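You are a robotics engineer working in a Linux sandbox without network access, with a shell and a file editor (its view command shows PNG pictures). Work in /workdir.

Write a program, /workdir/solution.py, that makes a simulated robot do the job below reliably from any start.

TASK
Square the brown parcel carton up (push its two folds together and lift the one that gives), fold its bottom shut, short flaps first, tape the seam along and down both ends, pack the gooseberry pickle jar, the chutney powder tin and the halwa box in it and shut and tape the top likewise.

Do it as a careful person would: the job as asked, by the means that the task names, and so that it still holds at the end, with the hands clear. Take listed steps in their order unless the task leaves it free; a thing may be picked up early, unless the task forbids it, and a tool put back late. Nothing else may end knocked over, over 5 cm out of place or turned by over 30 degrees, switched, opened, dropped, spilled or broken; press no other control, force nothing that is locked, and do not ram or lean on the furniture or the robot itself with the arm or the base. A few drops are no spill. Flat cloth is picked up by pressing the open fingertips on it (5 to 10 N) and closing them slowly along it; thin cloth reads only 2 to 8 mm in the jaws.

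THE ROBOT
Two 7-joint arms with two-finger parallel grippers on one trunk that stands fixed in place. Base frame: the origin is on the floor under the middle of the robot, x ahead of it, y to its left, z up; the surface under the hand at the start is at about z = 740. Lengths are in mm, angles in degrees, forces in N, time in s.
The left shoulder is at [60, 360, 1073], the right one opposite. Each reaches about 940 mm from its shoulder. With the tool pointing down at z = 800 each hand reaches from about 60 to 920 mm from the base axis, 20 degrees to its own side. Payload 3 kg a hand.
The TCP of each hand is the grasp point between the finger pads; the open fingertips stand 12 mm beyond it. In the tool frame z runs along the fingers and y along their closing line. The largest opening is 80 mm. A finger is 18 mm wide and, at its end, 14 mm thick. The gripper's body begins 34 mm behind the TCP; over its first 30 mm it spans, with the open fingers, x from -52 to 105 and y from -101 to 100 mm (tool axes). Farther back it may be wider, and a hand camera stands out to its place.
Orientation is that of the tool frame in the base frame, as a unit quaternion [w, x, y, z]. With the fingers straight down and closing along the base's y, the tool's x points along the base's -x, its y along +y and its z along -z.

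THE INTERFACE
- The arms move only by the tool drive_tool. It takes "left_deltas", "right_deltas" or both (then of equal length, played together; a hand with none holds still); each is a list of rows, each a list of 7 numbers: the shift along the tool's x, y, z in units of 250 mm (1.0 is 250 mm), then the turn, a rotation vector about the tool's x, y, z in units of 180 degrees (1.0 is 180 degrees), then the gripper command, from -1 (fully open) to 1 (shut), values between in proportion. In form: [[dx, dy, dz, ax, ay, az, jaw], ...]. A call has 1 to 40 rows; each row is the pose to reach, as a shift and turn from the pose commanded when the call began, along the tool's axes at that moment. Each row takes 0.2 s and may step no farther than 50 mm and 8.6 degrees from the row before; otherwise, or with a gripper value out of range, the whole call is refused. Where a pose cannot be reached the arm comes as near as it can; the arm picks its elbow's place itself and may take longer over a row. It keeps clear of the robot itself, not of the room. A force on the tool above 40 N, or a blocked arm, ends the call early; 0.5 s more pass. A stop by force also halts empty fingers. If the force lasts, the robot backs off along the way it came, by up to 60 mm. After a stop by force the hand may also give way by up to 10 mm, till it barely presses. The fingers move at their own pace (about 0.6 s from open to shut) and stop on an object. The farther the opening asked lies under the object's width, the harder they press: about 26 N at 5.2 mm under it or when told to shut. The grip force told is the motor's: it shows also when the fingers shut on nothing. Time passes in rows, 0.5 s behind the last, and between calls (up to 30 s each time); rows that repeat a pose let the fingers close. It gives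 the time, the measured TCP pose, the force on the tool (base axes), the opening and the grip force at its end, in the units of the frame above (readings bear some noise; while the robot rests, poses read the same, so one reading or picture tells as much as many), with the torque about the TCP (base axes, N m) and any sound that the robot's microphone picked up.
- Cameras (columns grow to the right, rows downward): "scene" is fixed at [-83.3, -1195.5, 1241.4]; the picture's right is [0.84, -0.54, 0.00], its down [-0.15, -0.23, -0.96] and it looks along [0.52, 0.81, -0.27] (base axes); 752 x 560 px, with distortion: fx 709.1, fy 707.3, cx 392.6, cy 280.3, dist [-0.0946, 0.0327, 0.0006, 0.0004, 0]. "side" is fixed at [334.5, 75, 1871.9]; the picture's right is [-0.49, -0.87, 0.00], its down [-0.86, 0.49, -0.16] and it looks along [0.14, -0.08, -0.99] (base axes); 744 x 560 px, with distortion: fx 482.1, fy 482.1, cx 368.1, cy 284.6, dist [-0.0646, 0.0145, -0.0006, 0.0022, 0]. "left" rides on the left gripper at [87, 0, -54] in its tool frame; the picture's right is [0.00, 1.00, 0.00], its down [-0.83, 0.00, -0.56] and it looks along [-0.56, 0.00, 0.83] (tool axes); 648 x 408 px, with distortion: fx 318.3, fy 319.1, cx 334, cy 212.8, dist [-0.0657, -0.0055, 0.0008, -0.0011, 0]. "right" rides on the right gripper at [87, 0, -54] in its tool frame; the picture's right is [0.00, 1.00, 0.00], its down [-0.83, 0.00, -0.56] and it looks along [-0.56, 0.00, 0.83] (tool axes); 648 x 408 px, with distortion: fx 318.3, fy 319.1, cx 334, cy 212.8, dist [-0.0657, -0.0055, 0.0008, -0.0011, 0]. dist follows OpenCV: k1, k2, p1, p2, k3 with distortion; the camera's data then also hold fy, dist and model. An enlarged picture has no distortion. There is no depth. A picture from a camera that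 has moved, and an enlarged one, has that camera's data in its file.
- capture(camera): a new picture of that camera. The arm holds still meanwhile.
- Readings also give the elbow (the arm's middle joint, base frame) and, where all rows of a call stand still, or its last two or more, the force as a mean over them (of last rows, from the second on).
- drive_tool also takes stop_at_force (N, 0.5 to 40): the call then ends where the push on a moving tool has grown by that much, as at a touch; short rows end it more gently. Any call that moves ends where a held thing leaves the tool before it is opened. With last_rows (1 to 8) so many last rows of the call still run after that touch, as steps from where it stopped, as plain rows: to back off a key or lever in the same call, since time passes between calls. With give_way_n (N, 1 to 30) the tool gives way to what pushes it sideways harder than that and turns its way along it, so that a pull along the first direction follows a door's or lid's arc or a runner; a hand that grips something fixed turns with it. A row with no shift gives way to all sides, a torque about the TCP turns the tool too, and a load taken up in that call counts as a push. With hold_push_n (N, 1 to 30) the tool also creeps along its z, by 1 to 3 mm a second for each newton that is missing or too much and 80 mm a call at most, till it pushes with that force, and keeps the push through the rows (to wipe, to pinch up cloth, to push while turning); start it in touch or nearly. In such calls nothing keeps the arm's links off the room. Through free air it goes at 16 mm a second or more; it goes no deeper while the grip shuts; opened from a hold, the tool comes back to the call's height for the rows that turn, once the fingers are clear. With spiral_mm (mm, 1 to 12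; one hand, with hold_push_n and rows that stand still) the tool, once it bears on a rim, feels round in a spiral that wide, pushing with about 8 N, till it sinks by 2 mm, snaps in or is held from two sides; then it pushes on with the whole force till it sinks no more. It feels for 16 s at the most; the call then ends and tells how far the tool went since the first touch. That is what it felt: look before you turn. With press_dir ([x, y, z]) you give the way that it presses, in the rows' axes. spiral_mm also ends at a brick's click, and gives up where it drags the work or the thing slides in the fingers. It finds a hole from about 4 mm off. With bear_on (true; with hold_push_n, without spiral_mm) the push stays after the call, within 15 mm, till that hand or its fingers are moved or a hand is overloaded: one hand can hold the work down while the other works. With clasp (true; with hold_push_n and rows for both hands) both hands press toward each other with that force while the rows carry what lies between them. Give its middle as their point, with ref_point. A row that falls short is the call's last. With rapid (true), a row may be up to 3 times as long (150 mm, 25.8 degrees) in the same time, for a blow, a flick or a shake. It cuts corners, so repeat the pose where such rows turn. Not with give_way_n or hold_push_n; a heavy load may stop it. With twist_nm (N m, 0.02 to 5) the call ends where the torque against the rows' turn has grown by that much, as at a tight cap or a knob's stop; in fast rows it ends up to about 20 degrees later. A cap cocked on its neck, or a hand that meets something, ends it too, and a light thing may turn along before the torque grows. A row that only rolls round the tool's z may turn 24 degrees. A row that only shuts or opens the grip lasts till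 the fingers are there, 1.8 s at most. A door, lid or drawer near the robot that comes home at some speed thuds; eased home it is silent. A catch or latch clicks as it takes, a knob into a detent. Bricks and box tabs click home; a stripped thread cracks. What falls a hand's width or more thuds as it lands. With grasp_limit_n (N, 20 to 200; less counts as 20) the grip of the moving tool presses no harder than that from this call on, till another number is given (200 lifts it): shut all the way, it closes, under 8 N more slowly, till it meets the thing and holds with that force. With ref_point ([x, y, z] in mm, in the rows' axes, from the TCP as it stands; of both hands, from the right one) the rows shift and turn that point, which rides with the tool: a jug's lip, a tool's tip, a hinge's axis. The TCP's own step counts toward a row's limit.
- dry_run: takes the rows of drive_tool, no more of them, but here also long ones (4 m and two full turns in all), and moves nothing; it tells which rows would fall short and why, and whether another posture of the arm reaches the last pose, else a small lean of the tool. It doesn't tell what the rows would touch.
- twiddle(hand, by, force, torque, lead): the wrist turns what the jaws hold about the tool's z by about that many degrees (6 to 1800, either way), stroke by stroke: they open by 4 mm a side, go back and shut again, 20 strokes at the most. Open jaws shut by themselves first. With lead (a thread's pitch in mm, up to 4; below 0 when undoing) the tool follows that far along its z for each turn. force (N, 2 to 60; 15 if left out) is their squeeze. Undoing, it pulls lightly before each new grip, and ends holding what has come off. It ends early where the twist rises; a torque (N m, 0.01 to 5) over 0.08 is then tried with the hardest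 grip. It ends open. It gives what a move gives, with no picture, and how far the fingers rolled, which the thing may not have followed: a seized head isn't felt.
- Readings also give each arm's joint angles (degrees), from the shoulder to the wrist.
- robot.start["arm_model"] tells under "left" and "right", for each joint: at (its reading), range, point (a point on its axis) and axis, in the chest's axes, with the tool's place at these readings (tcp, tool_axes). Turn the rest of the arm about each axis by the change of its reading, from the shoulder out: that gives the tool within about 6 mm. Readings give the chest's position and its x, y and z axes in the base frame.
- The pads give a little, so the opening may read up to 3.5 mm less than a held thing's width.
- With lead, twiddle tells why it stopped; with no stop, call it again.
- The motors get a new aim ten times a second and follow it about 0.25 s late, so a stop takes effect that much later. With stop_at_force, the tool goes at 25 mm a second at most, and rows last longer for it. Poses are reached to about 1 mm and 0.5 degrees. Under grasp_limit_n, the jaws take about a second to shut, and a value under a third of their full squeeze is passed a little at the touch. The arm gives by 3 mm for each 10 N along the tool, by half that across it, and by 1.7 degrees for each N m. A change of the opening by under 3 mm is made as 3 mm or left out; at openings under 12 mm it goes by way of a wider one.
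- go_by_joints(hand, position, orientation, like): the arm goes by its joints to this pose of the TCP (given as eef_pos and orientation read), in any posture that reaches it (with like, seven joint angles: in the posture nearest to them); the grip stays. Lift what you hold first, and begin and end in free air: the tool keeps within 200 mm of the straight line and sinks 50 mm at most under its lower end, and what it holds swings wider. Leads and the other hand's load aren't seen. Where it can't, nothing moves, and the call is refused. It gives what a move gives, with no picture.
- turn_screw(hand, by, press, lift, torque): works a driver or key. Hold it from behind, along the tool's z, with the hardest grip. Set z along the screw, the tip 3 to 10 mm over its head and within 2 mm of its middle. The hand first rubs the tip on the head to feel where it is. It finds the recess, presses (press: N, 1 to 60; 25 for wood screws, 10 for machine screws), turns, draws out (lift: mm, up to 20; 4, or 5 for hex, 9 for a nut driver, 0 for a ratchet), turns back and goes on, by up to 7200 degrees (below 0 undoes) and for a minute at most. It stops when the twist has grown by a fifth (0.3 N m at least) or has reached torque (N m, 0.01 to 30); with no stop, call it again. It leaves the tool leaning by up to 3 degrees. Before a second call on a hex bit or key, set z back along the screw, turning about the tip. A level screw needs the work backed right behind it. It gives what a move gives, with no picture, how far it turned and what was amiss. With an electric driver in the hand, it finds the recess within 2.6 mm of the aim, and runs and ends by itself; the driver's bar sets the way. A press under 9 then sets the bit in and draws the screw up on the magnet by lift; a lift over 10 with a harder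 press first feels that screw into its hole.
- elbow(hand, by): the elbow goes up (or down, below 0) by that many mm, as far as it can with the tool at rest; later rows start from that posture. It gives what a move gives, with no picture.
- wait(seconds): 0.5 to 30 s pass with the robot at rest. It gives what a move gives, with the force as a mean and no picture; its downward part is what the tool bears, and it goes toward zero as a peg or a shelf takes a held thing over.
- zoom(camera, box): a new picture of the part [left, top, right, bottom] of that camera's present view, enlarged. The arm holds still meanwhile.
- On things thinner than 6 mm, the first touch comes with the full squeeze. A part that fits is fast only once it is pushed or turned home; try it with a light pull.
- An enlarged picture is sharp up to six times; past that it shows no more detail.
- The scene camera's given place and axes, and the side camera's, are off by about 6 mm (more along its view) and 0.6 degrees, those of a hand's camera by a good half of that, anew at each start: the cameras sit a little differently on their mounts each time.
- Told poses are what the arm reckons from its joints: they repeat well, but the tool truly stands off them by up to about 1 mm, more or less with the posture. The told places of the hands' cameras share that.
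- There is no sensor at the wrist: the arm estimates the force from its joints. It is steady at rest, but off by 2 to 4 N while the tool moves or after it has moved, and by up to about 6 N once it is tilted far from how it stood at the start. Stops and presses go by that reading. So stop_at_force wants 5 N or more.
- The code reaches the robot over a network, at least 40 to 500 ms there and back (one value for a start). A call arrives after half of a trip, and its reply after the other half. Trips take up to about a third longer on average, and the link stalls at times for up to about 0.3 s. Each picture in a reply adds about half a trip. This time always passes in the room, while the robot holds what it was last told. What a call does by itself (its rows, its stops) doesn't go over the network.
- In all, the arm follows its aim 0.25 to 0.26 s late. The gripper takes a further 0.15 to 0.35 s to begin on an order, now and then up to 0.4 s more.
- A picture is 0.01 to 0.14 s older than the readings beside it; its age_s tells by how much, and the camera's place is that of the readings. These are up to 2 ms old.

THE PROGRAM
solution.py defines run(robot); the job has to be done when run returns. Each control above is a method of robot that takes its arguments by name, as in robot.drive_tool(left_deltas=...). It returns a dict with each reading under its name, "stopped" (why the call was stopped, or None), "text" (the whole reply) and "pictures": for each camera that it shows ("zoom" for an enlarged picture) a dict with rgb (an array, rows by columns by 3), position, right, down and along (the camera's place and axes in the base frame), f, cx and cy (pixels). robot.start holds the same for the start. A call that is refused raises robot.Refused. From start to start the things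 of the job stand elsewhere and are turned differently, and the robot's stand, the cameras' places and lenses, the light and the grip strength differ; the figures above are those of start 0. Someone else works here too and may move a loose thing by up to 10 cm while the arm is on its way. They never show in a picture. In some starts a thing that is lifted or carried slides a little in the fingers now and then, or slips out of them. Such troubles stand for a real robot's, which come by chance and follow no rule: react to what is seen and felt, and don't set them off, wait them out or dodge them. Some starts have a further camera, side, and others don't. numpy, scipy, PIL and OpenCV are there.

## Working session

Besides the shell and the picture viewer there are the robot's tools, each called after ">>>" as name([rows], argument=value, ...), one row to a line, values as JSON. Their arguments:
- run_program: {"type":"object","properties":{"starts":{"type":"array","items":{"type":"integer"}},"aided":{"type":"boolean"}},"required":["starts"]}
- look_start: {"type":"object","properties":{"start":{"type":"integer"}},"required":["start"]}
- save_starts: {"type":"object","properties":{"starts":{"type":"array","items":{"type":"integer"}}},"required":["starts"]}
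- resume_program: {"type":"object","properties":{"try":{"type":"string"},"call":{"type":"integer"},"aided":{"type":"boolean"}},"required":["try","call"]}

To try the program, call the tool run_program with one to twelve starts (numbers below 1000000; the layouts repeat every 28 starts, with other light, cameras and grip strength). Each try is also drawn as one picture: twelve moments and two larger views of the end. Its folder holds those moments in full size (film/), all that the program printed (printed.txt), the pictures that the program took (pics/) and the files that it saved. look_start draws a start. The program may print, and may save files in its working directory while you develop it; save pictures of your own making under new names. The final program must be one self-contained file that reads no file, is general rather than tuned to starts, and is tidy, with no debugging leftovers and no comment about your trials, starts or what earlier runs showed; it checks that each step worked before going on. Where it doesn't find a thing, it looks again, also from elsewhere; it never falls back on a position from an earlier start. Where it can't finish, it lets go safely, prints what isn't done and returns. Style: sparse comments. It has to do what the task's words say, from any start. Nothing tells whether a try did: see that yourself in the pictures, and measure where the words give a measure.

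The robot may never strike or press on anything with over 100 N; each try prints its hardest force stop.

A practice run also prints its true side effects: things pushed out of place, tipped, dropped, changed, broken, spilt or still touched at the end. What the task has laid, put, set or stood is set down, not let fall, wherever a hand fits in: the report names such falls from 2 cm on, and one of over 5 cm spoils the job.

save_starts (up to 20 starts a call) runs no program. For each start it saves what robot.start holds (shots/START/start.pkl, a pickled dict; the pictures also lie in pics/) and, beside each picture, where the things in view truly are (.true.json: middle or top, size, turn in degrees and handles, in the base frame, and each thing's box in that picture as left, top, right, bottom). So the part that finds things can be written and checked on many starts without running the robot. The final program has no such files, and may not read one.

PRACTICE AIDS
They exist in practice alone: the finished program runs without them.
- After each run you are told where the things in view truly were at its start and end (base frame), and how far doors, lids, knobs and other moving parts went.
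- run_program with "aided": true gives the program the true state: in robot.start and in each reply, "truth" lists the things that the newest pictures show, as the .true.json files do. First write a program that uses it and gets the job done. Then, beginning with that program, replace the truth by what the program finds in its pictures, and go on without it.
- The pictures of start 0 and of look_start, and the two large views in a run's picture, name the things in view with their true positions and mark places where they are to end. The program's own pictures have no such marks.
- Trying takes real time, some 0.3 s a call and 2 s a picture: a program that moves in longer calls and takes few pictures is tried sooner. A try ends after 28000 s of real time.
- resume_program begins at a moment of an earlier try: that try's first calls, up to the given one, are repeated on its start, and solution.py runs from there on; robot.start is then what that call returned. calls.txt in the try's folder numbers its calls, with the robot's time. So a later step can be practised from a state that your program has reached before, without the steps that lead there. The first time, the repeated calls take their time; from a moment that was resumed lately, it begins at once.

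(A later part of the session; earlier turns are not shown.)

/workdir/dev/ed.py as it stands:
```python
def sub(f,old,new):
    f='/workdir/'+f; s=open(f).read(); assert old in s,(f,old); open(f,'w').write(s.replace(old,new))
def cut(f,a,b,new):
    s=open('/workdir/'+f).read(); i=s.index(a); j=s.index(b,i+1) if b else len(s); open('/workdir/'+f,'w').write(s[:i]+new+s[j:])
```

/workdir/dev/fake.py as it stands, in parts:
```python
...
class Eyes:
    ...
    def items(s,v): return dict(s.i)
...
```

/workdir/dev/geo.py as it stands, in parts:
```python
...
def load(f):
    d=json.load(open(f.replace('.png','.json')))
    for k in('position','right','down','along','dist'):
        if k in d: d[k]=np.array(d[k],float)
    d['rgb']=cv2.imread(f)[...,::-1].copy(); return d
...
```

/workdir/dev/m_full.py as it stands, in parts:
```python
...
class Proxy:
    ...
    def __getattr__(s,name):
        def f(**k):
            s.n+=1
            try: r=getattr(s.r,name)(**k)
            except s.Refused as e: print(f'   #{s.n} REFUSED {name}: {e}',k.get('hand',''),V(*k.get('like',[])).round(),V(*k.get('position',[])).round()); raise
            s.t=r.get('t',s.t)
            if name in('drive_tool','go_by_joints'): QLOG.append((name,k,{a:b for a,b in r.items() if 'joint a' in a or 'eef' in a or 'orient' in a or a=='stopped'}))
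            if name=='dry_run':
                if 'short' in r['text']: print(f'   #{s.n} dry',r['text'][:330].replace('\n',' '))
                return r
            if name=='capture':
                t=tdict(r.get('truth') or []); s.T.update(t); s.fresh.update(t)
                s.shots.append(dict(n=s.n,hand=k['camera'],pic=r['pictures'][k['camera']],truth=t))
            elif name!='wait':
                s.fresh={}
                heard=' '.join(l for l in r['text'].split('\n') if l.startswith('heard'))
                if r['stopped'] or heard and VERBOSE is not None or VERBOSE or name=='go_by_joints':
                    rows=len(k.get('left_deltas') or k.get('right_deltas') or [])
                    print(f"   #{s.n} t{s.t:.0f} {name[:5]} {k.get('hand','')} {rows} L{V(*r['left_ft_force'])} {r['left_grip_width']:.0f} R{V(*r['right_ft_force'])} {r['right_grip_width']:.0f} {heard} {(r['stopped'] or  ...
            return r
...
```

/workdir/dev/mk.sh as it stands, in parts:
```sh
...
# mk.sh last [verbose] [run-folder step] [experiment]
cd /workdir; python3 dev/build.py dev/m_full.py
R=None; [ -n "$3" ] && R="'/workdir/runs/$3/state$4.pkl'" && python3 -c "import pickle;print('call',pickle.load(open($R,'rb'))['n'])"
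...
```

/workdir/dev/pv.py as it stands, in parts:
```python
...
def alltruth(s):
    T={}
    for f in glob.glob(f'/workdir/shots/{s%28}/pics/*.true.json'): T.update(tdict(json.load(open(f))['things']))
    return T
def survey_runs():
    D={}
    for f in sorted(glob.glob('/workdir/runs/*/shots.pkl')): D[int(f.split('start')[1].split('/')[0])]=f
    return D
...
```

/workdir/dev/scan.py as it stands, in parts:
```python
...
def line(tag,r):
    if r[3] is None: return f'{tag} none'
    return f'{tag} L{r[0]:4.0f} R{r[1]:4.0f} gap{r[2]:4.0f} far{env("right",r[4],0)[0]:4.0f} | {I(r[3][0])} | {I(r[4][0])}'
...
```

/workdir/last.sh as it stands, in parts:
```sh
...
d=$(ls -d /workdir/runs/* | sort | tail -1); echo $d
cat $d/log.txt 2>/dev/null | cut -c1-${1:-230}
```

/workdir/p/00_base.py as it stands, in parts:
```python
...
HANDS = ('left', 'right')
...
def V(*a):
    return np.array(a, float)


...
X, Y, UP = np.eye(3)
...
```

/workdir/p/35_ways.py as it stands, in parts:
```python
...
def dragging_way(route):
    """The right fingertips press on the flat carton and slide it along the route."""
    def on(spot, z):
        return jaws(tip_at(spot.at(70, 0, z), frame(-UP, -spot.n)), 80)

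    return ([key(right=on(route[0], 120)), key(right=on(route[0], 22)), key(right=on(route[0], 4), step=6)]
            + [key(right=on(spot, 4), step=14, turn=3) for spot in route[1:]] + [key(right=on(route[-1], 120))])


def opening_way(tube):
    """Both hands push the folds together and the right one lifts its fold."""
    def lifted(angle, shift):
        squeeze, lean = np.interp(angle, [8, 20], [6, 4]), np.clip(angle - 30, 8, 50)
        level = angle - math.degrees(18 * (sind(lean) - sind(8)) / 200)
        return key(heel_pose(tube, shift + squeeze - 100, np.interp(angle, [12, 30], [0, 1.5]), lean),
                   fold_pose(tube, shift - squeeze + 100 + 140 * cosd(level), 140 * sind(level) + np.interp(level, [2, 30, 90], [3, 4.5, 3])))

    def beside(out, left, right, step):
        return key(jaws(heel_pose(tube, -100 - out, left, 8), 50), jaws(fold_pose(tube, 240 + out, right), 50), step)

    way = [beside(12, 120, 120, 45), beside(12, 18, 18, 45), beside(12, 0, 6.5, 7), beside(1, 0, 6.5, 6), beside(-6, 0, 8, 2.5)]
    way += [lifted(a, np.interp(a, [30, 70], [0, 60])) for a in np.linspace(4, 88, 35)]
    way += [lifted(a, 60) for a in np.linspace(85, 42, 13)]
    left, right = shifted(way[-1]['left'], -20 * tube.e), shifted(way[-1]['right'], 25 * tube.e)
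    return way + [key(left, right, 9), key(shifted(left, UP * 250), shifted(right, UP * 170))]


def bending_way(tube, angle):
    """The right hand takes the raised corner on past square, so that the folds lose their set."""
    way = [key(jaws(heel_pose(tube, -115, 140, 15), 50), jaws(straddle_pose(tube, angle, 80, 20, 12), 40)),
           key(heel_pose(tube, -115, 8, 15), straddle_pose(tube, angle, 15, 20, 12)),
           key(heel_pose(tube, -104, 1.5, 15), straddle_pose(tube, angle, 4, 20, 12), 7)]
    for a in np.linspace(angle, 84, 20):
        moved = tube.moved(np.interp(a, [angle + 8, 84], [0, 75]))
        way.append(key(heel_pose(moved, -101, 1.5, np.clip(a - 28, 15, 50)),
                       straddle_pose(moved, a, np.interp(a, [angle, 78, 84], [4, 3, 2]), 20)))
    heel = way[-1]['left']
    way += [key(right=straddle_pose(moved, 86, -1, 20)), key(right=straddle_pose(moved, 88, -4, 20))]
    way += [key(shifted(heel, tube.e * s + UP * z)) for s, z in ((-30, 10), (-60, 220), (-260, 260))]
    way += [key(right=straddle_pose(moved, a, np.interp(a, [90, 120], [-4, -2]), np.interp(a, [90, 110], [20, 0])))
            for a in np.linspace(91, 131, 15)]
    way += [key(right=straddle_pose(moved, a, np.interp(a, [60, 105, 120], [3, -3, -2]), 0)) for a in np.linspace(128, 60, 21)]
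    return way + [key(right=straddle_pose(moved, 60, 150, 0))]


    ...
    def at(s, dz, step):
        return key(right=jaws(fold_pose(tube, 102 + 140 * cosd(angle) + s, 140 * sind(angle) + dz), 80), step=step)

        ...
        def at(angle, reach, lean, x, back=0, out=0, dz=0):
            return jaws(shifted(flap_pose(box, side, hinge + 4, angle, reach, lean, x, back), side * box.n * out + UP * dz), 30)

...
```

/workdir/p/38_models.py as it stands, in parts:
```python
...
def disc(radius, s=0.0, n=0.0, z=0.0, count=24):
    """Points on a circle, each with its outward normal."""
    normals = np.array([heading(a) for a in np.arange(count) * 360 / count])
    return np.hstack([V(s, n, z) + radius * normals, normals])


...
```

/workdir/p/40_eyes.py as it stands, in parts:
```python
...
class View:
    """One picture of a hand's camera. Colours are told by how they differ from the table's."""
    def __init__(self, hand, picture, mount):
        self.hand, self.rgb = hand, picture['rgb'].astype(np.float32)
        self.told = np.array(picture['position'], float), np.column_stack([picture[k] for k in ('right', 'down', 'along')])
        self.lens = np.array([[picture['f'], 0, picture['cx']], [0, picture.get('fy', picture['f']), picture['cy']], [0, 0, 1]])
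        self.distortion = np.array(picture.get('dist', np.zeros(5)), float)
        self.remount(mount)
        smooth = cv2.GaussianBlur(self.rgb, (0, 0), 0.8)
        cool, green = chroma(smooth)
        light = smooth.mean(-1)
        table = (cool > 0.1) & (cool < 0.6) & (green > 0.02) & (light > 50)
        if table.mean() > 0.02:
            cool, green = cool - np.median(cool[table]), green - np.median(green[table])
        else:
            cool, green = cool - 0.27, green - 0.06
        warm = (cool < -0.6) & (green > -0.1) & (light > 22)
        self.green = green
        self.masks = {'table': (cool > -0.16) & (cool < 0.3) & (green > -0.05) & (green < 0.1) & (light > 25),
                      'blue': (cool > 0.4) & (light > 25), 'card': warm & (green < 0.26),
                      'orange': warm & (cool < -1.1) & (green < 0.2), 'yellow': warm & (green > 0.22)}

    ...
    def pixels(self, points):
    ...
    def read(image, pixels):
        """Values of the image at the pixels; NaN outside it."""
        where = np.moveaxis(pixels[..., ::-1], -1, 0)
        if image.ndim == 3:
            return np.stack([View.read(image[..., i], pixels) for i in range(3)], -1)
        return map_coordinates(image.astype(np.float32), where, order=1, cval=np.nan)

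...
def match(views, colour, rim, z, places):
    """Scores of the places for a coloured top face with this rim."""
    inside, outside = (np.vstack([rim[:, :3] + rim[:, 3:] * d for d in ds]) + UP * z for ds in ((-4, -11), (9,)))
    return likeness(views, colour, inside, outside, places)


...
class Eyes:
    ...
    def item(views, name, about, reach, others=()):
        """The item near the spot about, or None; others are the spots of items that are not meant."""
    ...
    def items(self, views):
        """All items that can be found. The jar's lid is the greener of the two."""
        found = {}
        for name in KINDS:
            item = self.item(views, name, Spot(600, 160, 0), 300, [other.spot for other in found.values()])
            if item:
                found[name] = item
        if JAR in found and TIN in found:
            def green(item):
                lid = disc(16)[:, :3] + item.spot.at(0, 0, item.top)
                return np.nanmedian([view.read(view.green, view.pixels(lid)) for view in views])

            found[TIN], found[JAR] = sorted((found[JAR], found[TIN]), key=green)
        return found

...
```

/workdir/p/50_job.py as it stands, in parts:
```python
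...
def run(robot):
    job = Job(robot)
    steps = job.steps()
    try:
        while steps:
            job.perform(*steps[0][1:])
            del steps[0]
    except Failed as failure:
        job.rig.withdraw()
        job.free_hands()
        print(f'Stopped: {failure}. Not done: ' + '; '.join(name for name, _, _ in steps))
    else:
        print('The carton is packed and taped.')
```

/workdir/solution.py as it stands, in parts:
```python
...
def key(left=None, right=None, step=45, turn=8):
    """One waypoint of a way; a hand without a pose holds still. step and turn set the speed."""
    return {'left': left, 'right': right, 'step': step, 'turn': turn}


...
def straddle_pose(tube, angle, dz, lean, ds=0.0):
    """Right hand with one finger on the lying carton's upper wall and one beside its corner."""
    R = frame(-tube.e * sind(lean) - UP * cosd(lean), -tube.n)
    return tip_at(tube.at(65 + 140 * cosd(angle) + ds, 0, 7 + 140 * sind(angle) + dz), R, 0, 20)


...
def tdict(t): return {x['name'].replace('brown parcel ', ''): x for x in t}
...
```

```bash
cd /workdir && export OMP_NUM_THREADS=1 && cat dev/pv.py; cat > dev/v4.py <<'EOF'
exec(open('/workdir/dev/pv.py').read())
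print=lambda *a:None
def one(a):
    n,f=a; sh=pickle.load(open(f,'rb')); T=alltruth(n%28)
    al=[View(x['hand'],x['pic'],np.zeros(6)) for x in sh[:6] if x['hand'] in HANDS]
    o=f'{n:2d} '; crops=[]
    for k in (JAR,TIN):
        c=V(*T[k]['centre'][:2],T[k]['foot_top_z'][1]); lid=disc(14)[:,:3]+c
        rgb=np.array([np.nanmedian(v.read(v.rgb,v.pixels(lid)),0) for v in al]); g=np.array([np.nanmedian(v.read(v.green,v.pixels(lid))) for v in al])
        o+=f'{k[:3]} g{np.round(g*100)} rgb{np.nanmedian(rgb,0).round()} '
        v=al[0]; u=v.pixels(c-UP*25).astype(int); crops.append(cv2.resize(np.pad(v.rgb,((60,60),(60,60),(0,0)))[np.clip(u[1],0,400)+25:np.clip(u[1],0,400)+95,np.clip(u[0],0,640)+30:np.clip(u[0],0,640)+90],None,fx=1.5,fy=1.5))
    return o,np.hstack(crops)
if __name__=='__main__':
    import warnings; warnings.simplefilter('ignore')
    R=sorted(survey_runs().items())+[(int(f.split('start')[1].split('/')[0]),f) for f in glob.glob('/workdir/runs/086*/shots2.pkl')]
    with Pool(2) as p: L=p.map(one,R)
    for o,_ in L: builtins.print(o)
    C=[c for _,c in L]; C+=[C[0]*0]*(-len(C)%6)
    cv2.imwrite('/workdir/view/a.png',np.vstack([np.hstack(C[i:i+6]) for i in range(0,len(C),6)])[...,::-1].astype(np.uint8))
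EOF
python3 dev/v4.py 2>/dev/null
```

```text
import glob,pickle,json,sys
exec(''.join(open(f).read() for f in sorted(glob.glob('/workdir/p/*.py')))); exec(open('/workdir/dev/truth.py').read().replace("_log = open('log.txt', 'w')","_log=sys.stdout"))
from multiprocessing import Pool
def alltruth(s):
    T={}
    for f in glob.glob(f'/workdir/shots/{s%28}/pics/*.true.json'): T.update(tdict(json.load(open(f))['things']))
    return T
def survey_runs():
    D={}
    for f in sorted(glob.glob('/workdir/runs/*/shots.pkl')): D[int(f.split('start')[1].split('/')[0])]=f
    return D
def err(a,b): d=a.c-b.c; return f'({d@b.e:4.1f},{d@b.n:4.1f},{wrap(a.yaw-b.yaw):4.1f})'
def draw(view,carton=None,rims=(),k=1):
    im=cv2.resize(view.rgb.astype(np.uint8)[...,::-1],None,fx=k,fy=k,interpolation=cv2.INTER_CUBIC).copy()
    P=lambda p:np.rint(((view.pixels(p)+.5)*k-.5)*16).astype(np.int32)
    if carton:
        for m,a,h in zip(*carton.panels()): cv2.polylines(im,[P(np.array([m+a[0]*h[0]*i+a[1]*h[1]*j for i,j in((-1,-1),(1,-1),(1,1),(-1,1))]))],True,(0,255,0),1,cv2.LINE_AA,4)
        for p in view.card_edge(): im[min(im.shape[0]-1,int((p[1]+.5)*k)),min(im.shape[1]-1,int((p[0]+.5)*k))]=(255,0,255)
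    for rim,s,z in rims:
        for p in P(rim[:,:3]@rot(UP,s.yaw).T+s.c+UP*z): cv2.circle(im,tuple(p.tolist()),12,(0,255,0),-1,cv2.LINE_AA,4)
    return im
def ground_image(ground,extra=()):
    im=np.zeros(ground.SHAPE+(3,),np.uint8); im[ground.table<0]=(150,110,70)
    for k,(top,f) in sorted(ground.things.items(),key=lambda kv:kv[1][0]): im[f<0]={'low':(200,200,200),'tall':(0,200,200),'high':(0,0,220),'gun':(255,0,0)}.get(k,(0,140,255))
    for o,c in extra: cv2.polylines(im,[np.rint((o[:,:2]-ground.CORNER)[:,::-1]/4).astype(np.int32)],True,c)
    return im[::-1,::-1].copy()
 6 goo g[49. nan 48. 39. nan 46.] rgb[238. 222.  72.] chu g[34. nan 32. 20. nan 35.] rgb[129.  89.  30.] 
 9 goo g[41. 29. 39. 34. nan 47.] rgb[254. 241.  95.] chu g[32. nan 30. 25. nan 38.] rgb[137. 105.  39.] 
11 goo g[46. nan nan 46. nan 53.] rgb[254. 236.  65.] chu g[28. nan 32. 23. nan 36.] rgb[124.  88.  30.] 
17 goo g[44. 20. 38. 28. 46. 49.] rgb[254. 238.  83.] chu g[31. 21. 31. 21. nan 37.] rgb[156. 109.  36.] 
 1 goo g[50. 31. 38. 23. 49. 45.] rgb[255. 249.  90.] chu g[30. 21. 23. 16. nan -4.] rgb[192. 135.  60.] 
12 goo g[49. 28. 46. 28. 47. 47.] rgb[250. 239.  84.] chu g[34. 25. 30. 11. nan 32.] rgb[155. 122.  42.] 
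26 goo g[44. 25. 43. -3. 13. 56.] rgb[253. 241.  78.] chu g[29.  3. 31. 24. 33. 38.] rgb[173. 126.  47.] 
```

View /workdir/view/a.png

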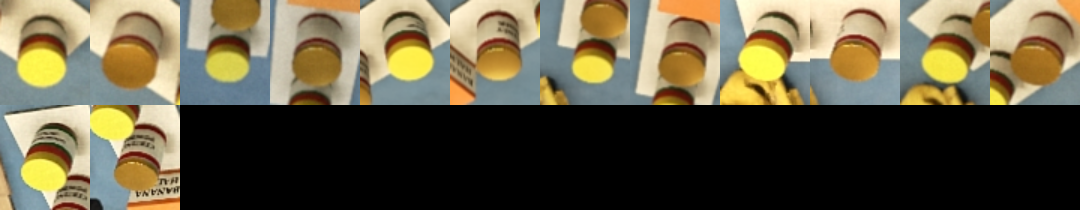

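```bash
cd /workdir && export OMP_NUM_THREADS=1 && python3 - <<'EOF'
exec(open('dev/ed.py').read())
sub('p/40_eyes.py',"The jar's lid is the greener of the two.","The jar's lid is the brighter of the two.")
sub('p/40_eyes.py','''            def green(item):
                lid = disc(16)[:, :3] + item.spot.at(0, 0, item.top)
                return np.nanmedian([view.read(view.green, view.pixels(lid)) for view in views])
''','''            def brightness(item):
                lid = disc(16)[:, :3] + item.spot.at(0, 0, item.top)
                return np.nanmedian([view.read(view.rgb[..., 1], view.pixels(lid)) for view in views])
''')
sub('p/40_eyes.py','key=green)','key=brightness)')
sub('p/40_eyes.py','        self.green = green\n','')
sub('p/35_ways.py','[key(right=straddle_pose(moved, 86, -1, 20)), key(right=straddle_pose(moved, 88, -4, 20))]','[key(right=straddle_pose(moved, a, dz, 20), step=1.3) for a, dz in ((86, -1), (88, -4))]')
sub('p/35_ways.py','key(right=on(route[0], 22)), key(right=on(route[0], 4), step=6)]','key(right=on(route[0], 26)), key(right=on(route[0], 11), step=6), key(right=on(route[0], 4), step=1.2)]')
sub('p/35_ways.py','beside(12, 0, 6.5, 7), beside(1','beside(12, 4, 8, 7), beside(12, 0, 6.5, 1.5), beside(1')
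sub('p/50_job.py','''    except Failed as failure:
        job.rig''','''    except Exception as failure:
        job.rig''')
sub('dev/m_full.py',"t=tdict(r.get('truth') or []); s.T.update(t)","""t=tdict(r.get('truth') or [])
                for nm,x in t.items():
                    if nm in s.T and 'centre' in x and not nm.startswith('carton ') and nm!='carton':
                        d=V(*x['centre'])-V(*s.T[nm]['centre'])
                        if np.linalg.norm(d)>8: print(f"   #{s.n} MOVED {nm[:10]} by{d} to{V(*x['centre'])} {x.get('foot_top_z')}")
                s.T.update(t)""")
EOF
cat > dev/sm.py <<'EOF'
import sys,glob,re
# sm.py run-number [starts] : short summary of logs
N=sys.argv[1]; only=sys.argv[2:]
for d in sorted(glob.glob(f'/workdir/runs/{N}_*'),key=lambda d:int(d.split('start')[1])):
    if only and d.split('start')[1] not in only: continue
    out=[]; steps=''
    try: L=open(d+'/log.txt').read().split('\n')
    except OSError: L=open(d+'/printed.txt').read().split('\n')
    cur=''
    for l in L:
        l=l.strip(); o=None
        if l.startswith('=='):
            w=l.split(); cur=w[1]; steps+=f' {cur}{w[-3]}'+(f' {w[-2]} {w[-1]}' if cur=='end' else ''); continue
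        if ' dry ' in l:
            o='dry '+';'.join(f"{m[0][0]}{m[1]}:{m[2][:14].replace('the arm would ','meet').replace('joint ','j')} {float(m[3]):.0f}/{float(m[4]):.0f}" for m in re.findall(r'(left|right) hand would fall short[^(]*\(row (\d+): (.*?); short by ([\d.]+) mm and ([\d.]+)',l))
        elif ' fit ' in l:
            q=float(re.search(r' q([\d.]+)',l)[1]); e=re.search(r'err\((.*?)\)',l); f=re.search(r'from\((.*?)\)',l)
            big=e and max(abs(float(x)) for x in e[1].split(','))>3.5; far=max(abs(float(x)) for x in f[1].split(','))>15
            if q<.85 or big or far and cur!='0': o=re.sub(r'fit \(.*?\) | true.*','',l)
        elif re.match(r'#\d+ (gun|halwa|goose|chutn)',l):
            e=re.findall(r'\(([-\d.]+),([-\d.]+),([-\d.]+)\)',l)
            if not e or cur!='0' and len(e)>1 and max(abs(float(x)) for x in e[1][:2])>2.5: o=l.replace('np.int64','')
        elif l.startswith('seam'): o=l
        elif l.startswith('inside'): o=l[:17] if float(l.split()[-1])<.7 else None
        elif l.startswith(('item ','gun ')): pass
        elif l.startswith('hold'): o=l
        elif 'go_by' in l and 'REFUSED' not in l and 'stopped' not in l: pass
        elif ' drive ' in l:
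            if 'as much as was asked' in l or 'stopped' not in l and 'thud' not in l and 'crack' not in l: continue
            o=re.sub(r' +',' ',l).replace('the force on the tool passed its limit','LIMIT').replace('stopped in ','')[:130]
        elif l.startswith('Interrupted: stopped'): pass
        elif l: o=l[:170]
        if o: out.append((cur,o))
    print('##',d.split('/')[-1],steps)
    last=None; line=''
    for c,o in out:
        if c!=last: line+=f'\n {c}: '; last=c
        else: line+=' | '
        line+=o
    print(line[1:][:2600])
EOF
python3 dev/sm.py 086 26; dev/mk.sh 99 0; echo "NOTES=0" >> solution.py
```

```text
## 086_start26  0#0 1#17 2#49 3#60 4#91 end#107 t277 real303
 0: work (560.0,-160.0,227.5)
 1: dry r5:j2, 7 at  1/16 | dry l7:j7 at its 0/162;r7:meet 0/107 | dry l7:j7 at its 0/162
 2: dry l7:j7 at its 1/158
 3: dry r7:j2, 7 at  1/30 | #71 th70 ly s1 l16 q0.98 from(-40.8,0.3,-0.0) err(0.3,-0.2,-0.2) | dry l40:the arm is str 11/0 | dry l40:the arm is str 9/0 | dry l40:the arm is str 11/0 | Interrupted: a pose is out of reach
 4: dry r9:j2, 7 at  1/12 | dry r5:j7 at its 0/134
1817 lines
```

>>> run_program(starts=[29,30,47,36], aided=true)

```text
start 29: the program ran to its end; ended at 311 s after 172 calls; force stops 2, the hardest at 47 N; side effects: none; picture: runs/088_start29/film.png
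truly, at the start (base frame, mm): brown parcel carton middle [392.0, -189.0, 742.0], turned -93.0 degrees; gooseberry pickle jar middle [596.0, 6.0, 782.0], turned -1.0 degrees; brown parcel carton inside top [347.0, -187.0, 813.0], turned -93.0 degrees; chutney powder tin middle [597.0, 96.0, 783.0], turned -1.0 degrees; halwa box middle [598.0, 186.0, 778.0], turned -1.0 degrees; brown parcel carton back top flap middle [472.0, -332.0, 751.0], turned to 0.0 degrees (shut 90.0, open 0.0); brown parcel carton right top flap middle [466.0, -362.0, 744.0], turned to -0.0 degrees (shut 90.0, open 0.0); brown parcel carton back wall middle [385.0, -328.0, 751.0], turned to 178.0 degrees (shut 90.0, open 0.0); brown parcel carton front top flap middle [478.0, -192.0, 742.0], turned to 0.0 degrees (shut 90.0, open 0.0); brown parcel carton right wall middle [384.0, -359.0, 744.0], turned to 2.0 degrees (shut 90.0, open 0.0); brown parcel carton left top flap middle [475.0, -162.0, 748.0], turned to 0.0 degrees (shut 90.0, open 0.0); food board middle [597.0, 96.0, 744.0], turned -1.0 degrees; brown parcel carton left wall middle [393.0, -158.0, 748.0], turned to 2.0 degrees (shut 90.0, open 0.0); brown parcel carton back bottom flap middle [299.0, -324.0, 751.0], turned to 0.0 degrees (shut 90.0, open 0.0); brown parcel carton right bottom flap middle [302.0, -355.0, 744.0], turned to -0.0 degrees (shut 90.0, open 0.0); blue tape gun middle [460.0, -538.0, 769.0], turned 10.0 degrees
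truly, at the end (base frame, mm): brown parcel carton middle [421.0, -49.0, 861.0], turned -122.0 degrees; gooseberry pickle jar middle [596.0, 6.0, 782.0], turned -1.0 degrees; brown parcel carton inside top [482.0, -87.0, 906.0], turned -122.0 degrees; chutney powder tin middle [597.0, 96.0, 783.0], turned -1.0 degrees; halwa box middle [598.0, 186.0, 778.0], turned -1.0 degrees; brown parcel carton right bottom flap middle [408.0, -194.0, 944.0], turned to -0.0 degrees (shut 90.0, open 0.0); brown parcel carton front bottom flap middle [421.0, -49.0, 948.0], turned to 0.3 degrees (shut 90.0, open 0.0); brown parcel carton left bottom flap middle [517.0, -22.0, 944.0], turned to 0.0 degrees (shut 90.0, open 0.0); brown parcel carton back bottom flap middle [503.0, -167.0, 948.0], turned to 0.3 degrees (shut 90.0, open 0.0); brown parcel carton right wall middle [408.0, -194.0, 861.0], turned to 66.2 degrees (shut 90.0, open 0.0); brown parcel carton left wall middle [517.0, -22.0, 861.0], turned to 66.2 degrees (shut 90.0, open 0.0); brown parcel carton back wall middle [503.0, -167.0, 861.0], turned to 113.8 degrees (shut 90.0, open 0.0)
truly, parts that move: brown parcel carton back top flap turns from 90 (shut) to 0 (open) degrees: 0 at the start, 0 to 0.2 on the way, 0.2 at the end; brown parcel carton right top flap turns from 90 (shut) to 0 (open) degrees: -0 at the start, -0.1 to 0.1 on the way, 0.1 at the end; brown parcel carton back wall turns from 90 (shut) to 0 (open) degrees: 178 at the start, 91.9 to 178 on the way, 113.8 at the end; brown parcel carton front top flap turns from 90 (shut) to 0 (open) degrees: 0 at the start, 0 to 1.4 on the way, 1.4 at the end; brown parcel carton right wall turns from 90 (shut) to 0 (open) degrees: 2 at the start, 2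 to 88.1 on the way, 66.2 at the end; brown parcel carton left top flap turns from 90 (shut) to 0 (open) degrees: 0 at the start, -0.4 to 0 on the way, -0.4 at the end; brown parcel carton left wall turns from 90 (shut) to 0 (open) degrees: 2 at the start, 2 to 88.1 on the way, 66.2 at the end; brown parcel carton back bottom flap turns from 90 (shut) to 0 (open) degrees: 0 at the start, 0 to 0.3 on the way, 0.3 at the end

start 30: the program ran to its end; ended at 835 s after 333 calls; force stops 0; side effects: none; picture: runs/088_start30/film.png
truly, at the start (base frame, mm): brown parcel carton middle [589.0, -202.0, 742.0], turned -67.0 degrees; gooseberry pickle jar middle [614.0, 47.0, 782.0], turned -39.0 degrees; brown parcel carton inside top [548.0, -220.0, 813.0], turned -67.0 degrees; chutney powder tin middle [671.0, 117.0, 783.0], turned -39.0 degrees; halwa box middle [728.0, 187.0, 778.0], turned -39.0 degrees; food board middle [671.0, 117.0, 744.0], turned -39.0 degrees; brown parcel carton back bottom flap middle [565.0, -365.0, 751.0], turned to 0.0 degrees (shut 90.0, open 0.0); brown parcel carton front bottom flap middle [509.0, -236.0, 742.0], turned to 0.0 degrees (shut 90.0, open 0.0); brown parcel carton left bottom flap middle [501.0, -207.0, 748.0], turned to 0.0 degrees (shut 90.0, open 0.0); brown parcel carton right bottom flap middle [580.0, -391.0, 744.0], turned to -0.0 degrees (shut 90.0, open 0.0); brown parcel carton back wall middle [644.0, -330.0, 751.0], turned to 178.0 degrees (shut 90.0, open 0.0); brown parcel carton left wall middle [577.0, -174.0, 748.0], turned to 2.0 degrees (shut 90.0, open 0.0); brown parcel carton back top flap middle [723.0, -296.0, 751.0], turned to 0.0 degrees (shut 90.0, open 0.0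); brown parcel carton left top flap middle [652.0, -142.0, 748.0], turned to 0.0 degrees (shut 90.0, open 0.0); brown parcel carton front top flap middle [668.0, -168.0, 742.0], turned to 0.0 degrees (shut 90.0, open 0.0); blue tape gun middle [597.0, -544.0, 769.0], turned 13.0 degrees
truly, at the end (base frame, mm): brown parcel carton middle [599.0, -214.0, 792.0], turned -131.0 degrees; gooseberry pickle jar middle [497.0, -208.0, 781.0], turned -49.0 degrees; brown parcel carton inside top [545.0, -166.0, 748.0], turned -131.0 degrees; chutney powder tin middle [590.0, -129.0, 782.0], turned -50.0 degrees; halwa box middle [543.0, -170.0, 777.0], turned -69.0 degrees; brown parcel carton right top flap middle [498.0, -218.0, 839.0], turned to 90.0 degrees (shut 90.0, open 0.0); brown parcel carton back top flap middle [514.0, -148.0, 843.0], turned to 90.3 degrees (shut 90.0, open 0.0); brown parcel carton left top flap middle [588.0, -120.0, 839.0], turned to 90.0 degrees (shut 90.0, open 0.0); brown parcel carton front top flap middle [572.0, -190.0, 843.0], turned to 90.3 degrees (shut 90.0, open 0.0); brown parcel carton right wall middle [476.0, -246.0, 792.0], turned to 87.2 degrees (shut 90.0, open 0.0); brown parcel carton back wall middle [487.0, -124.0, 792.0], turned to 92.8 degrees (shut 90.0, open 0.0)
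truly, parts that move: brown parcel carton back bottom flap turns from 90 (shut) to 0 (open) degrees: 0 at the start, -5.1 to 90 on the way, 90 at the end; brown parcel carton front bottom flap turns from 90 (shut) to 0 (open) degrees: 0 at the start, -1.5 to 90 on the way, 90 at the end; brown parcel carton left bottom flap turns from 90 (shut) to 0 (open) degrees: 0 at the start, 0 to 109.7 on the way, 89.7 at the end; brown parcel carton right bottom flap turns from 90 (shut) to 0 (open) degrees: -0 at the start, -0.2 to 109.7 on the way, 89.7 at the end; brown parcel carton back wall turns from 90 (shut) to 0 (open) degrees: 178 at the start, 87.6 to 178 on the way, 92.8 at the end; brown parcel carton left wall turns from 90 (shut) to 0 (open) degrees: 2 at the start, 2 to 92.4 on the way, 87.2 at the end; brown parcel carton back top flap turns from 90 (shut) to 0 (open) degrees: 0 at the start, -72.6 to 90.3 on the way, 90.3 at the end; brown parcel carton left top flap turns from 90 (shut) to 0 (open) degrees: 0 at the start, 0 to 102.9 on the way, 90 at the end

start 47: the program ran to its end; ended at 720 s after 294 calls; force stops 0; side effects: none; picture: runs/088_start47/film.png
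truly, at the start (base frame, mm): brown parcel carton middle [697.0, -32.0, 742.0], turned -101.0 degrees; gooseberry pickle jar middle [813.0, 200.0, 782.0], turned 13.0 degrees; brown parcel carton inside top [653.0, -23.0, 813.0], turned -101.0 degrees; chutney powder tin middle [793.0, 288.0, 783.0], turned 13.0 degrees; halwa box middle [773.0, 376.0, 778.0], turned 13.0 degrees; brown parcel carton back wall middle [670.0, -169.0, 751.0], turned to 178.0 degrees (shut 90.0, open 0.0); brown parcel carton back bottom flap middle [586.0, -153.0, 751.0], turned to 0.0 degrees (shut 90.0, open 0.0); brown parcel carton right bottom flap middle [584.0, -183.0, 744.0], turned to -0.0 degrees (shut 90.0, open 0.0); brown parcel carton back top flap middle [755.0, -186.0, 751.0], turned to 0.0 degrees (shut 90.0, open 0.0); blue tape gun middle [720.0, -380.0, 769.0], turned 10.0 degrees; brown parcel carton front bottom flap middle [612.0, -15.0, 742.0], turned to 0.0 degrees (shut 90.0, open 0.0); brown parcel carton front top flap middle [782.0, -48.0, 742.0], turned to 0.0 degrees (shut 90.0, open 0.0); brown parcel carton left wall middle [703.0, -2.0, 748.0], turned to 2.0 degrees (shut 90.0, open 0.0); brown parcel carton left bottom flap middle [622.0, 14.0, 748.0], turned to 0.0 degrees (shut 90.0, open 0.0); brown parcel carton left top flap middle [784.0, -18.0, 748.0], turned to 0.0 degrees (shut 90.0, open 0.0); carton leaflet middle [1040.0, -380.0, 873.0], turned -102.0 degrees
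truly, at the end (base frame, mm): brown parcel carton middle [646.0, -155.0, 792.0], turned -133.0 degrees; gooseberry pickle jar middle [541.0, -143.0, 781.0], turned -19.0 degrees; brown parcel carton inside top [594.0, -106.0, 748.0], turned -133.0 degrees; chutney powder tin middle [642.0, -67.0, 782.0], turned -19.0 degrees; halwa box middle [591.0, -105.0, 777.0], turned -72.0 degrees; brown parcel carton right top flap middle [545.0, -155.0, 839.0], turned to 90.0 degrees (shut 90.0, open 0.0); brown parcel carton back top flap middle [563.0, -86.0, 843.0], turned to 90.2 degrees (shut 90.0, open 0.0); brown parcel carton front top flap middle [620.0, -130.0, 843.0], turned to 90.3 degrees (shut 90.0, open 0.0); brown parcel carton left top flap middle [638.0, -61.0, 839.0], turned to 90.0 degrees (shut 90.0, open 0.0); brown parcel carton right wall middle [522.0, -182.0, 792.0], turned to 87.2 degrees (shut 90.0, open 0.0); brown parcel carton back wall middle [537.0, -61.0, 792.0], turned to 92.8 degrees (shut 90.0, open 0.0)
truly, parts that move: brown parcel carton back wall turns from 90 (shut) to 0 (open) degrees: 178 at the start, 88.7 to 178 on the way, 92.8 at the end; brown parcel carton back bottom flap turns from 90 (shut) to 0 (open) degrees: 0 at the start, -6.1 to 90.3 on the way, 90 at the end; brown parcel carton right bottom flap turns from 90 (shut) to 0 (open) degrees: -0 at the start, -0 to 110.4 on the way, 89.7 at the end; brown parcel carton back top flap turns from 90 (shut) to 0 (open) degrees: 0 at the start, -75.8 to 90.2 on the way, 90.2 at the end; brown parcel carton front bottom flap turns from 90 (shut) to 0 (open) degrees: 0 at the start, -2.1 to 90.3 on the way, 90 at the end; brown parcel carton front top flap turns from 90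 (shut) to 0 (open) degrees: 0 at the start, -69.4 to 90.4 on the way, 90.3 at the end; brown parcel carton left wall turns from 90 (shut) to 0 (open) degrees: 2 at the start, 2 to 91.3 on the way, 87.2 at the end; brown parcel carton left bottom flap turns from 90 (shut) to 0 (open) degrees: 0 at the start, 0 to 104.8 on the way, 89.7 at the end

start 36: the program ran to its end; ended at 1136 s after 454 calls; force stops 0; side effects: none; picture: runs/088_start36/film.png
truly, at the start (base frame, mm): brown parcel carton middle [590.0, -10.0, 742.0], turned -90.0 degrees; gooseberry pickle jar middle [541.0, 244.0, 782.0], turned -79.0 degrees; brown parcel carton inside top [545.0, -10.0, 813.0], turned -90.0 degrees; chutney powder tin middle [629.0, 261.0, 783.0], turned -79.0 degrees; halwa box middle [717.0, 278.0, 778.0], turned -79.0 degrees; brown parcel carton back bottom flap middle [504.0, -150.0, 751.0], turned to 0.0 degrees (shut 90.0, open 0.0); food board middle [629.0, 261.0, 744.0], turned -79.0 degrees; brown parcel carton back wall middle [590.0, -150.0, 751.0], turned to 178.0 degrees (shut 90.0, open 0.0); brown parcel carton right bottom flap middle [508.0, -180.0, 744.0], turned to -0.0 degrees (shut 90.0, open 0.0); brown parcel carton right wall middle [590.0, -180.0, 744.0], turned to 2.0 degrees (shut 90.0, open 0.0); brown parcel carton back top flap middle [676.0, -150.0, 751.0], turned to 0.0 degrees (shut 90.0, open 0.0); brown parcel carton right top flap middle [672.0, -180.0, 744.0], turned to -0.0 degrees (shut 90.0, open 0.0); brown parcel carton left bottom flap middle [508.0, 20.0, 748.0], turned to 0.0 degrees (shut 90.0, open 0.0); brown parcel carton front bottom flap middle [504.0, -10.0, 742.0], turned to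 0.0 degrees (shut 90.0, open 0.0); brown parcel carton left wall middle [590.0, 20.0, 748.0], turned to 2.0 degrees (shut 90.0, open 0.0); blue tape gun middle [620.0, -380.0, 769.0], turned 10.0 degrees
truly, at the end (base frame, mm): brown parcel carton middle [593.0, -138.0, 792.0], turned -130.0 degrees; gooseberry pickle jar middle [490.0, -132.0, 781.0], turned -61.0 degrees; brown parcel carton inside top [538.0, -92.0, 748.0], turned -130.0 degrees; chutney powder tin middle [584.0, -54.0, 782.0], turned -67.0 degrees; halwa box middle [536.0, -92.0, 777.0], turned -69.0 degrees; brown parcel carton right top flap middle [492.0, -144.0, 839.0], turned to 90.0 degrees (shut 90.0, open 0.0); brown parcel carton back top flap middle [506.0, -73.0, 843.0], turned to 90.3 degrees (shut 90.0, open 0.0); brown parcel carton left top flap middle [580.0, -44.0, 839.0], turned to 90.0 degrees (shut 90.0, open 0.0); brown parcel carton front top flap middle [565.0, -115.0, 843.0], turned to 90.3 degrees (shut 90.0, open 0.0); brown parcel carton right wall middle [470.0, -172.0, 792.0], turned to 87.2 degrees (shut 90.0, open 0.0); brown parcel carton back wall middle [479.0, -50.0, 792.0], turned to 92.8 degrees (shut 90.0, open 0.0)
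truly, parts that move: brown parcel carton back bottom flap turns from 90 (shut) to 0 (open) degrees: 0 at the start, -3 to 90.3 on the way, 90 at the end; brown parcel carton back wall turns from 90 (shut) to 0 (open) degrees: 178 at the start, 87.2 to 178 on the way, 92.8 at the end; brown parcel carton right bottom flap turns from 90 (shut) to 0 (open) degrees: -0 at the start, -0 to 110.7 on the way, 89.7 at the end; brown parcel carton right wall turns from 90 (shut) to 0 (open) degrees: 2 at the start, 2 to 92.8 on the way, 87.2 at the end; brown parcel carton back top flap turns from 90 (shut) to 0 (open) degrees: 0 at the start, -76.1 to 90.3 on the way, 90.3 at the end; brown parcel carton right top flap turns from 90 (shut) to 0 (open) degrees: -0 at the start, -0 to 104.7 on the way, 90 at the end; brown parcel carton left bottom flap turns from 90 (shut) to 0 (open) degrees: 0 at the start, 0 to 103.3 on the way, 89.7 at the end; brown parcel carton front bottom flap turns from 90 (shut) to 0 (open) degrees: 0 at the start, -2.5 to 90.3 on the way, 90 at the end
```

```bash
cd /workdir && python3 dev/sm.py 088
```

```text
## 088_start29  0#0 1#17 2#34 3#64 4#112 end#172 t311 real401
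 0: work (460.0,-110.0,238.0)
 2: #37 t93 drive 40 L[ 0.2 10.8 4.8] 50 R[ 1.7 -3. 10.3] 40 row 37 (right hand): LIMIT at 47 N (the readin | #44 th36 ly s0 l4 q0.99 from(40.8,-2.9,0.1) err(0.8,-0.9,-0.3) | #47 t121 drive 40 L[0.3 3.8 4. ] 50 R[ 1.2 -1.9 4. ] 40 row 37 (right hand): LIMIT at 44 N (the readin | #54 th37 ly s0 l3 q0.97 from(31.0,-4.5,0.9) err(0.5,-1.3,-0.1)
 3: #73 th70 ly s1 l1 q0.98 from(-16.0,1.3,0.1) err(0.6,-0.5,-0.2) | dry l9:meet 14/0 | dry l9:meet 11/0 | dry l9:meet 14/0 | dry l9:meet 11/0 | dry l9:meet 15/0 | Interrupted: no posture suits the work | #95 th54 up s-16 l7 q0.16 from(-43.5,-12.7,-12.9) err(-37.1,39.9,-23.6) | #103 th70 ly s1 l-0 q0.99 from(19.6,1.2,-0.1) err(-0.2,-1.2,0.0)
 4: dry r12:j4 at its 45/0 | dry r12:j4 at its 45/0 | dry r12:j4 at its 45/0 | dry r12:j4 at its 45/0 | dry r12:j4 at its 45/0 | Interrupted: no posture suits the work | dry r12:j4 at its 45/0 | dry r12:j4 at its 45/0 | dry r12:j4 at its 45/0 | dry r12:j4 at its 45/0 | dry r12:j4 at its 45/0 | Interrupted: no posture suits the work | dry r12:j4 at its 45/0 | dry r12:j4 at its 45/0 | dry r12:j4 at its 45/0 | dry r12:j4 at its 45/0 | dry r12:j4 at its 45/0 | Interrupted: no posture suits the work | dry r12:j4 at its 45/0 | dry r12:j4 at its 45/0 | dry r12:j4 at its 45/0 | dry r12:j4 at its 45/0 | dry r12:j4 at its 45/0 | Interrupted: no posture suits the work | dry r12:j4 at its 45/0 | dry r12:j4 at its 45/0 | dry r12:j4 at its 45/0 | dry r12:j4 at its 45/0 | dry r12:j4 at its 45/0 | Interrupted: no posture suits the work | Traceback (most recent call last): | File "solution.py", line 1781, in run | print(f'== {i} {name} #{px.n} t{px.t:.0f} real{time.time()-t0:.0f}'); job.perform(step,test) | ~~~~~~~~~~~^^^^^^^^^^^ | File "solution.py", line 1407, in perform | raise Failed(f'it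 did not work in {TRIES} tries') | <run_path>.Failed: it did not work in 5 tries
## 088_start30  0#0 1#17 2#34 3#44 4#62 5#74 6#83 7#191 8#200 9#209 10#218 11#236 12#254 13#272 14#282 15#292 end#333 t835 real1133
 0: work (540.0,-170.0,228.8)
 3: #53 th70 ly s1 l8 q0.99 from(-20.8,-2.0,0.6) err(0.3,0.3,-0.2)
 6: #87 gun (594.7,-545.7,12.7) (-2.6,-1.2,-0.3) | #93 MOVED blue tape  by[-260.  355.  384.] to[ 337. -189. 1153.] [989.0, 1317.0] | hold [ 18.1 184.2  -1.1] 191 310 | #129 MOVED blue tape  by[ 286. -378. -384.] to[ 623. -567.  769.] [740.0, 798.0] | dry l15:meet 103/0 | #137 MOVED blue tape  by[-283.  378.  384.] to[ 340. -189. 1153.] [989.0, 1317.0] | hold [ 18.3 182.2  -0. ] 202 306 | #163 MOVED blue tape  by[ 283. -376. -384.] to[ 623. -565.  769.] [740.0, 798.0] | #169 MOVED blue tape  by[-283.  376.  383.] to[ 340. -189. 1152.] [987.0, 1316.0] | hold [ 18.3 182.1  -0. ] 200 304 | seam 0.75 0.77
 10: #235 MOVED halwa box by[-185. -358.   -1.] to[ 543. -171.  777.] [747.0, 808.0]
 11: #243 goose ('(610.0,48.3,0.1)', (76)) ('(-3.9,-1.5,39.1)', 76.0) | #253 MOVED gooseberry by[-118. -256.   -1.] to[ 496. -209.  781.] [747.0, 816.0]
 12: #271 MOVED chutney po by[ -83. -247.   -1.] to[ 588. -130.  782.] [747.0, 818.0]
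 15: #296 MOVED blue tape  by[ 285. -376. -383.] to[ 625. -565.  769.] [740.0, 798.0] | #302 MOVED blue tape  by[-287.  366.  314.] to[ 338. -199. 1083.] [919.0, 1247.0] | hold [ 18.4 179.3   0.4] 217 304 | seam 0.72 0.76
## 088_start36  0#0 1#17 2#26 3#36 4#45 5#57 6#70 7#254 8#263 9#272 10#281 11#299 12#353 13#389 14#399 15#409 end#454 t1135 real1548
 0: work (540.0,-90.0,228.8)
 5: dry l16:meet 35/0
 6: dry l15:meet 63/0 | #83 MOVED blue tape  by[-282.  268.  383.] to[ 338. -112. 1152.] [988.0, 1317.0] | hold [ 18.5 181.4   1.9] 213 310 | #119 MOVED blue tape  by[ 281. -331. -383.] to[ 619. -443.  769.] [740.0, 798.0] | dry l15:meet 74/0 | #128 MOVED blue tape  by[-281.  330.  383.] to[ 338. -113. 1152.] [988.0, 1316.0] | hold [ 18.6 183.4   1.7] 197 286 | #154 MOVED blue tape  by[ 283. -329. -383.] to[ 621. -442.  769.] [740.0, 798.0] | dry l15:meet 61/0 | #163 MOVED blue tape  by[-281.  329.  382.] to[ 340. -113. 1151.] [987.0, 1316.0] | hold [ 18.  183.8   2.8] 207 310 | #189 MOVED blue tape  by[ 280. -328. -382.] to[ 620. -441.  769.] [740.0, 798.0] | dry l15:meet 64/0 | #198 MOVED blue tape  by[-280.  329.  381.] to[ 340. -112. 1150.] [985.0, 1314.0] | hold [ 18.4 185.7   2.3] 216 322 | #224 MOVED blue tape  by[ 280. -330. -381.] to[ 620. -442.  769.] [740.0, 798.0] | dry l15:meet 61/0 | #233 MOVED blue tape  by[-280.  330.  384.] to[ 340. -112. 1153.] [989.0, 1317.0] | hold [ 18.5 182.5   2.4] 206 306 | seam 0.78 0.79
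 10: #298 MOVED halwa box by[-178. -364.   -1.] to[539. -86. 777.] [747.0, 807.0]
 11: #306 goose ('(537.2,244.3,0.0)', (76)) ('(-1.0,-3.7,79.0)', 76.0) | #310 t817 drive 24 L[-0.4 1.5 0.4] 33 R[-0.4 0.4 -0.7] 50 row 4 (left hand): the held thing left the tool; the commanded pose is n | inside goose 0.0 | #324 goose ('(535.8,246.1,0.1)', (76)) ('(-0.8,-3.1,78.1)', 76.0) | #328 t846 drive 24 L[0.9 1.8 0.4] 41 R[ 0.2 -0.5 -0.6] 64 row 5 (left hand): the held thing left the tool; the commanded pose is n | #334 MOVED gooseberry by[16. -2.  0.] to[555. 244. 782.] [748.0, 816.0] | inside goose 0.0 | #342 goose ('(550.6,244.1,-0.0)', (76)) ('(-1.6,-4.1,70.0)', 76.0) | #352 MOVED gooseberry by[ -62. -370.   -1.] to[ 493. -126.  781.] [747.0, 815.0]
 12: #364 t911 drive 22 L[ 1.2 -0.3 -1.4] 42 R[ 0.2 -0.6 -0.3] 78 row 5 (left hand): the held thing left the tool; the commanded pose i | inside chutn 0.0 | #388 MOVED chutney po by[ -42. -310.   -1.] to[587. -49. 782.] [747.0, 817.0]
 13: #399 th92 up s57 l-56 q0.82 from(-0.0,-0.1,0.2) err(-0.7,-1.4,0.2) | #399 th92 up s37 l-56 q0.82 from(-0.0,-0.1,0.2) err(-0.7,-1.4,0.2) | #399 th92 up s57 l-56 q0.82 from(-0.0,-0.1,0.2) err(-0.7,-1.4,0.2) | #399 th94 up s-4 l-66 q0.19 from(3.2,7.4,6.4) err(6.1,0.8,-50.0)
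 15: #413 MOVED blue tape  by[ 279. -329. -384.] to[ 619. -441.  769.] [740.0, 798.0] | dry l15:meet 49/0 | #421 MOVED blue tape  by[-282.  313.  308.] to[ 337. -128. 1077.] [913.0, 1241.0] | hold [ 18.8 189.6   1.7] 207 294 | seam 0.75 0.79
## 088_start47  0#0 1#17 2#34 3#44 4#53 5#65 6#76 7#146 8#155 9#164 10#173 11#191 12#209 13#227 14#239 15#249 end#294 t720 real1005
 0: work (590.0,-110.0,226.0)
 5: dry l16:meet 38/0 | #76 th84 up s49 l48 q0.80 from(13.5,-0.2,0.9) err(-3.7,-0.8,0.3) | #76 th84 up s89 l-0 q0.61 from(14.2,-0.2,0.8) err(-4.4,-0.8,0.3) | #76 th86 up s49 l51 q0.78 from(2.8,-1.2,2.8) err(-2.9,-1.1,0.4) | #76 th86 up s87 l8 q0.62 from(3.0,-1.5,2.5) err(-3.2,-0.7,0.7)
 6: #86 MOVED blue tape  by[-355.  281.  384.] to[ 365.  -99. 1153.] [988.0, 1317.0] | hold [ 17.6 173.    1.5] 142 270 | #120 MOVED blue tape  by[ 387. -301. -384.] to[ 752. -400.  769.] [740.0, 798.0] | #126 MOVED blue tape  by[-386.  297.  384.] to[ 366. -103. 1153.] [989.0, 1318.0] | hold [ 17.8 173.    1.3] 137 266 | seam 0.7 0.75
 10: #190 MOVED halwa box by[-182. -481.   -1.] to[ 591. -105.  777.] [747.0, 807.0]
 11: #208 MOVED gooseberry by[-272. -343.   -1.] to[ 541. -143.  781.] [747.0, 815.0]
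 12: #226 MOVED chutney po by[-151. -354.   -1.] to[642. -66. 782.] [747.0, 817.0]
 13: #239 th94 up s56 l-57 q0.82 from(-0.8,0.1,0.7) err(-1.1,-1.1,0.4) | #239 th94 up s36 l-57 q0.82 from(-0.4,-0.1,0.6) err(-1.5,-1.0,0.5) | #239 th88 up s-0 l-70 q0.16 from(6.6,17.9,-0.5) err(8.9,-9.7,-46.4) | #239 th107 up s-30 l-68 q0.15 from(-9.8,20.2,9.8) err(19.3,-16.6,-52.7)
 15: #253 MOVED blue tape  by[ 385. -297. -384.] to[ 751. -400.  769.] [740.0, 798.0] | dry l16:meet 98/0 | #264 MOVED blue tape  by[-391.  293.  316.] to[ 360. -107. 1085.] [920.0, 1249.0] | hold [ 18.7 173.    0.6] 145 254 | seam 0.69 0.73
```

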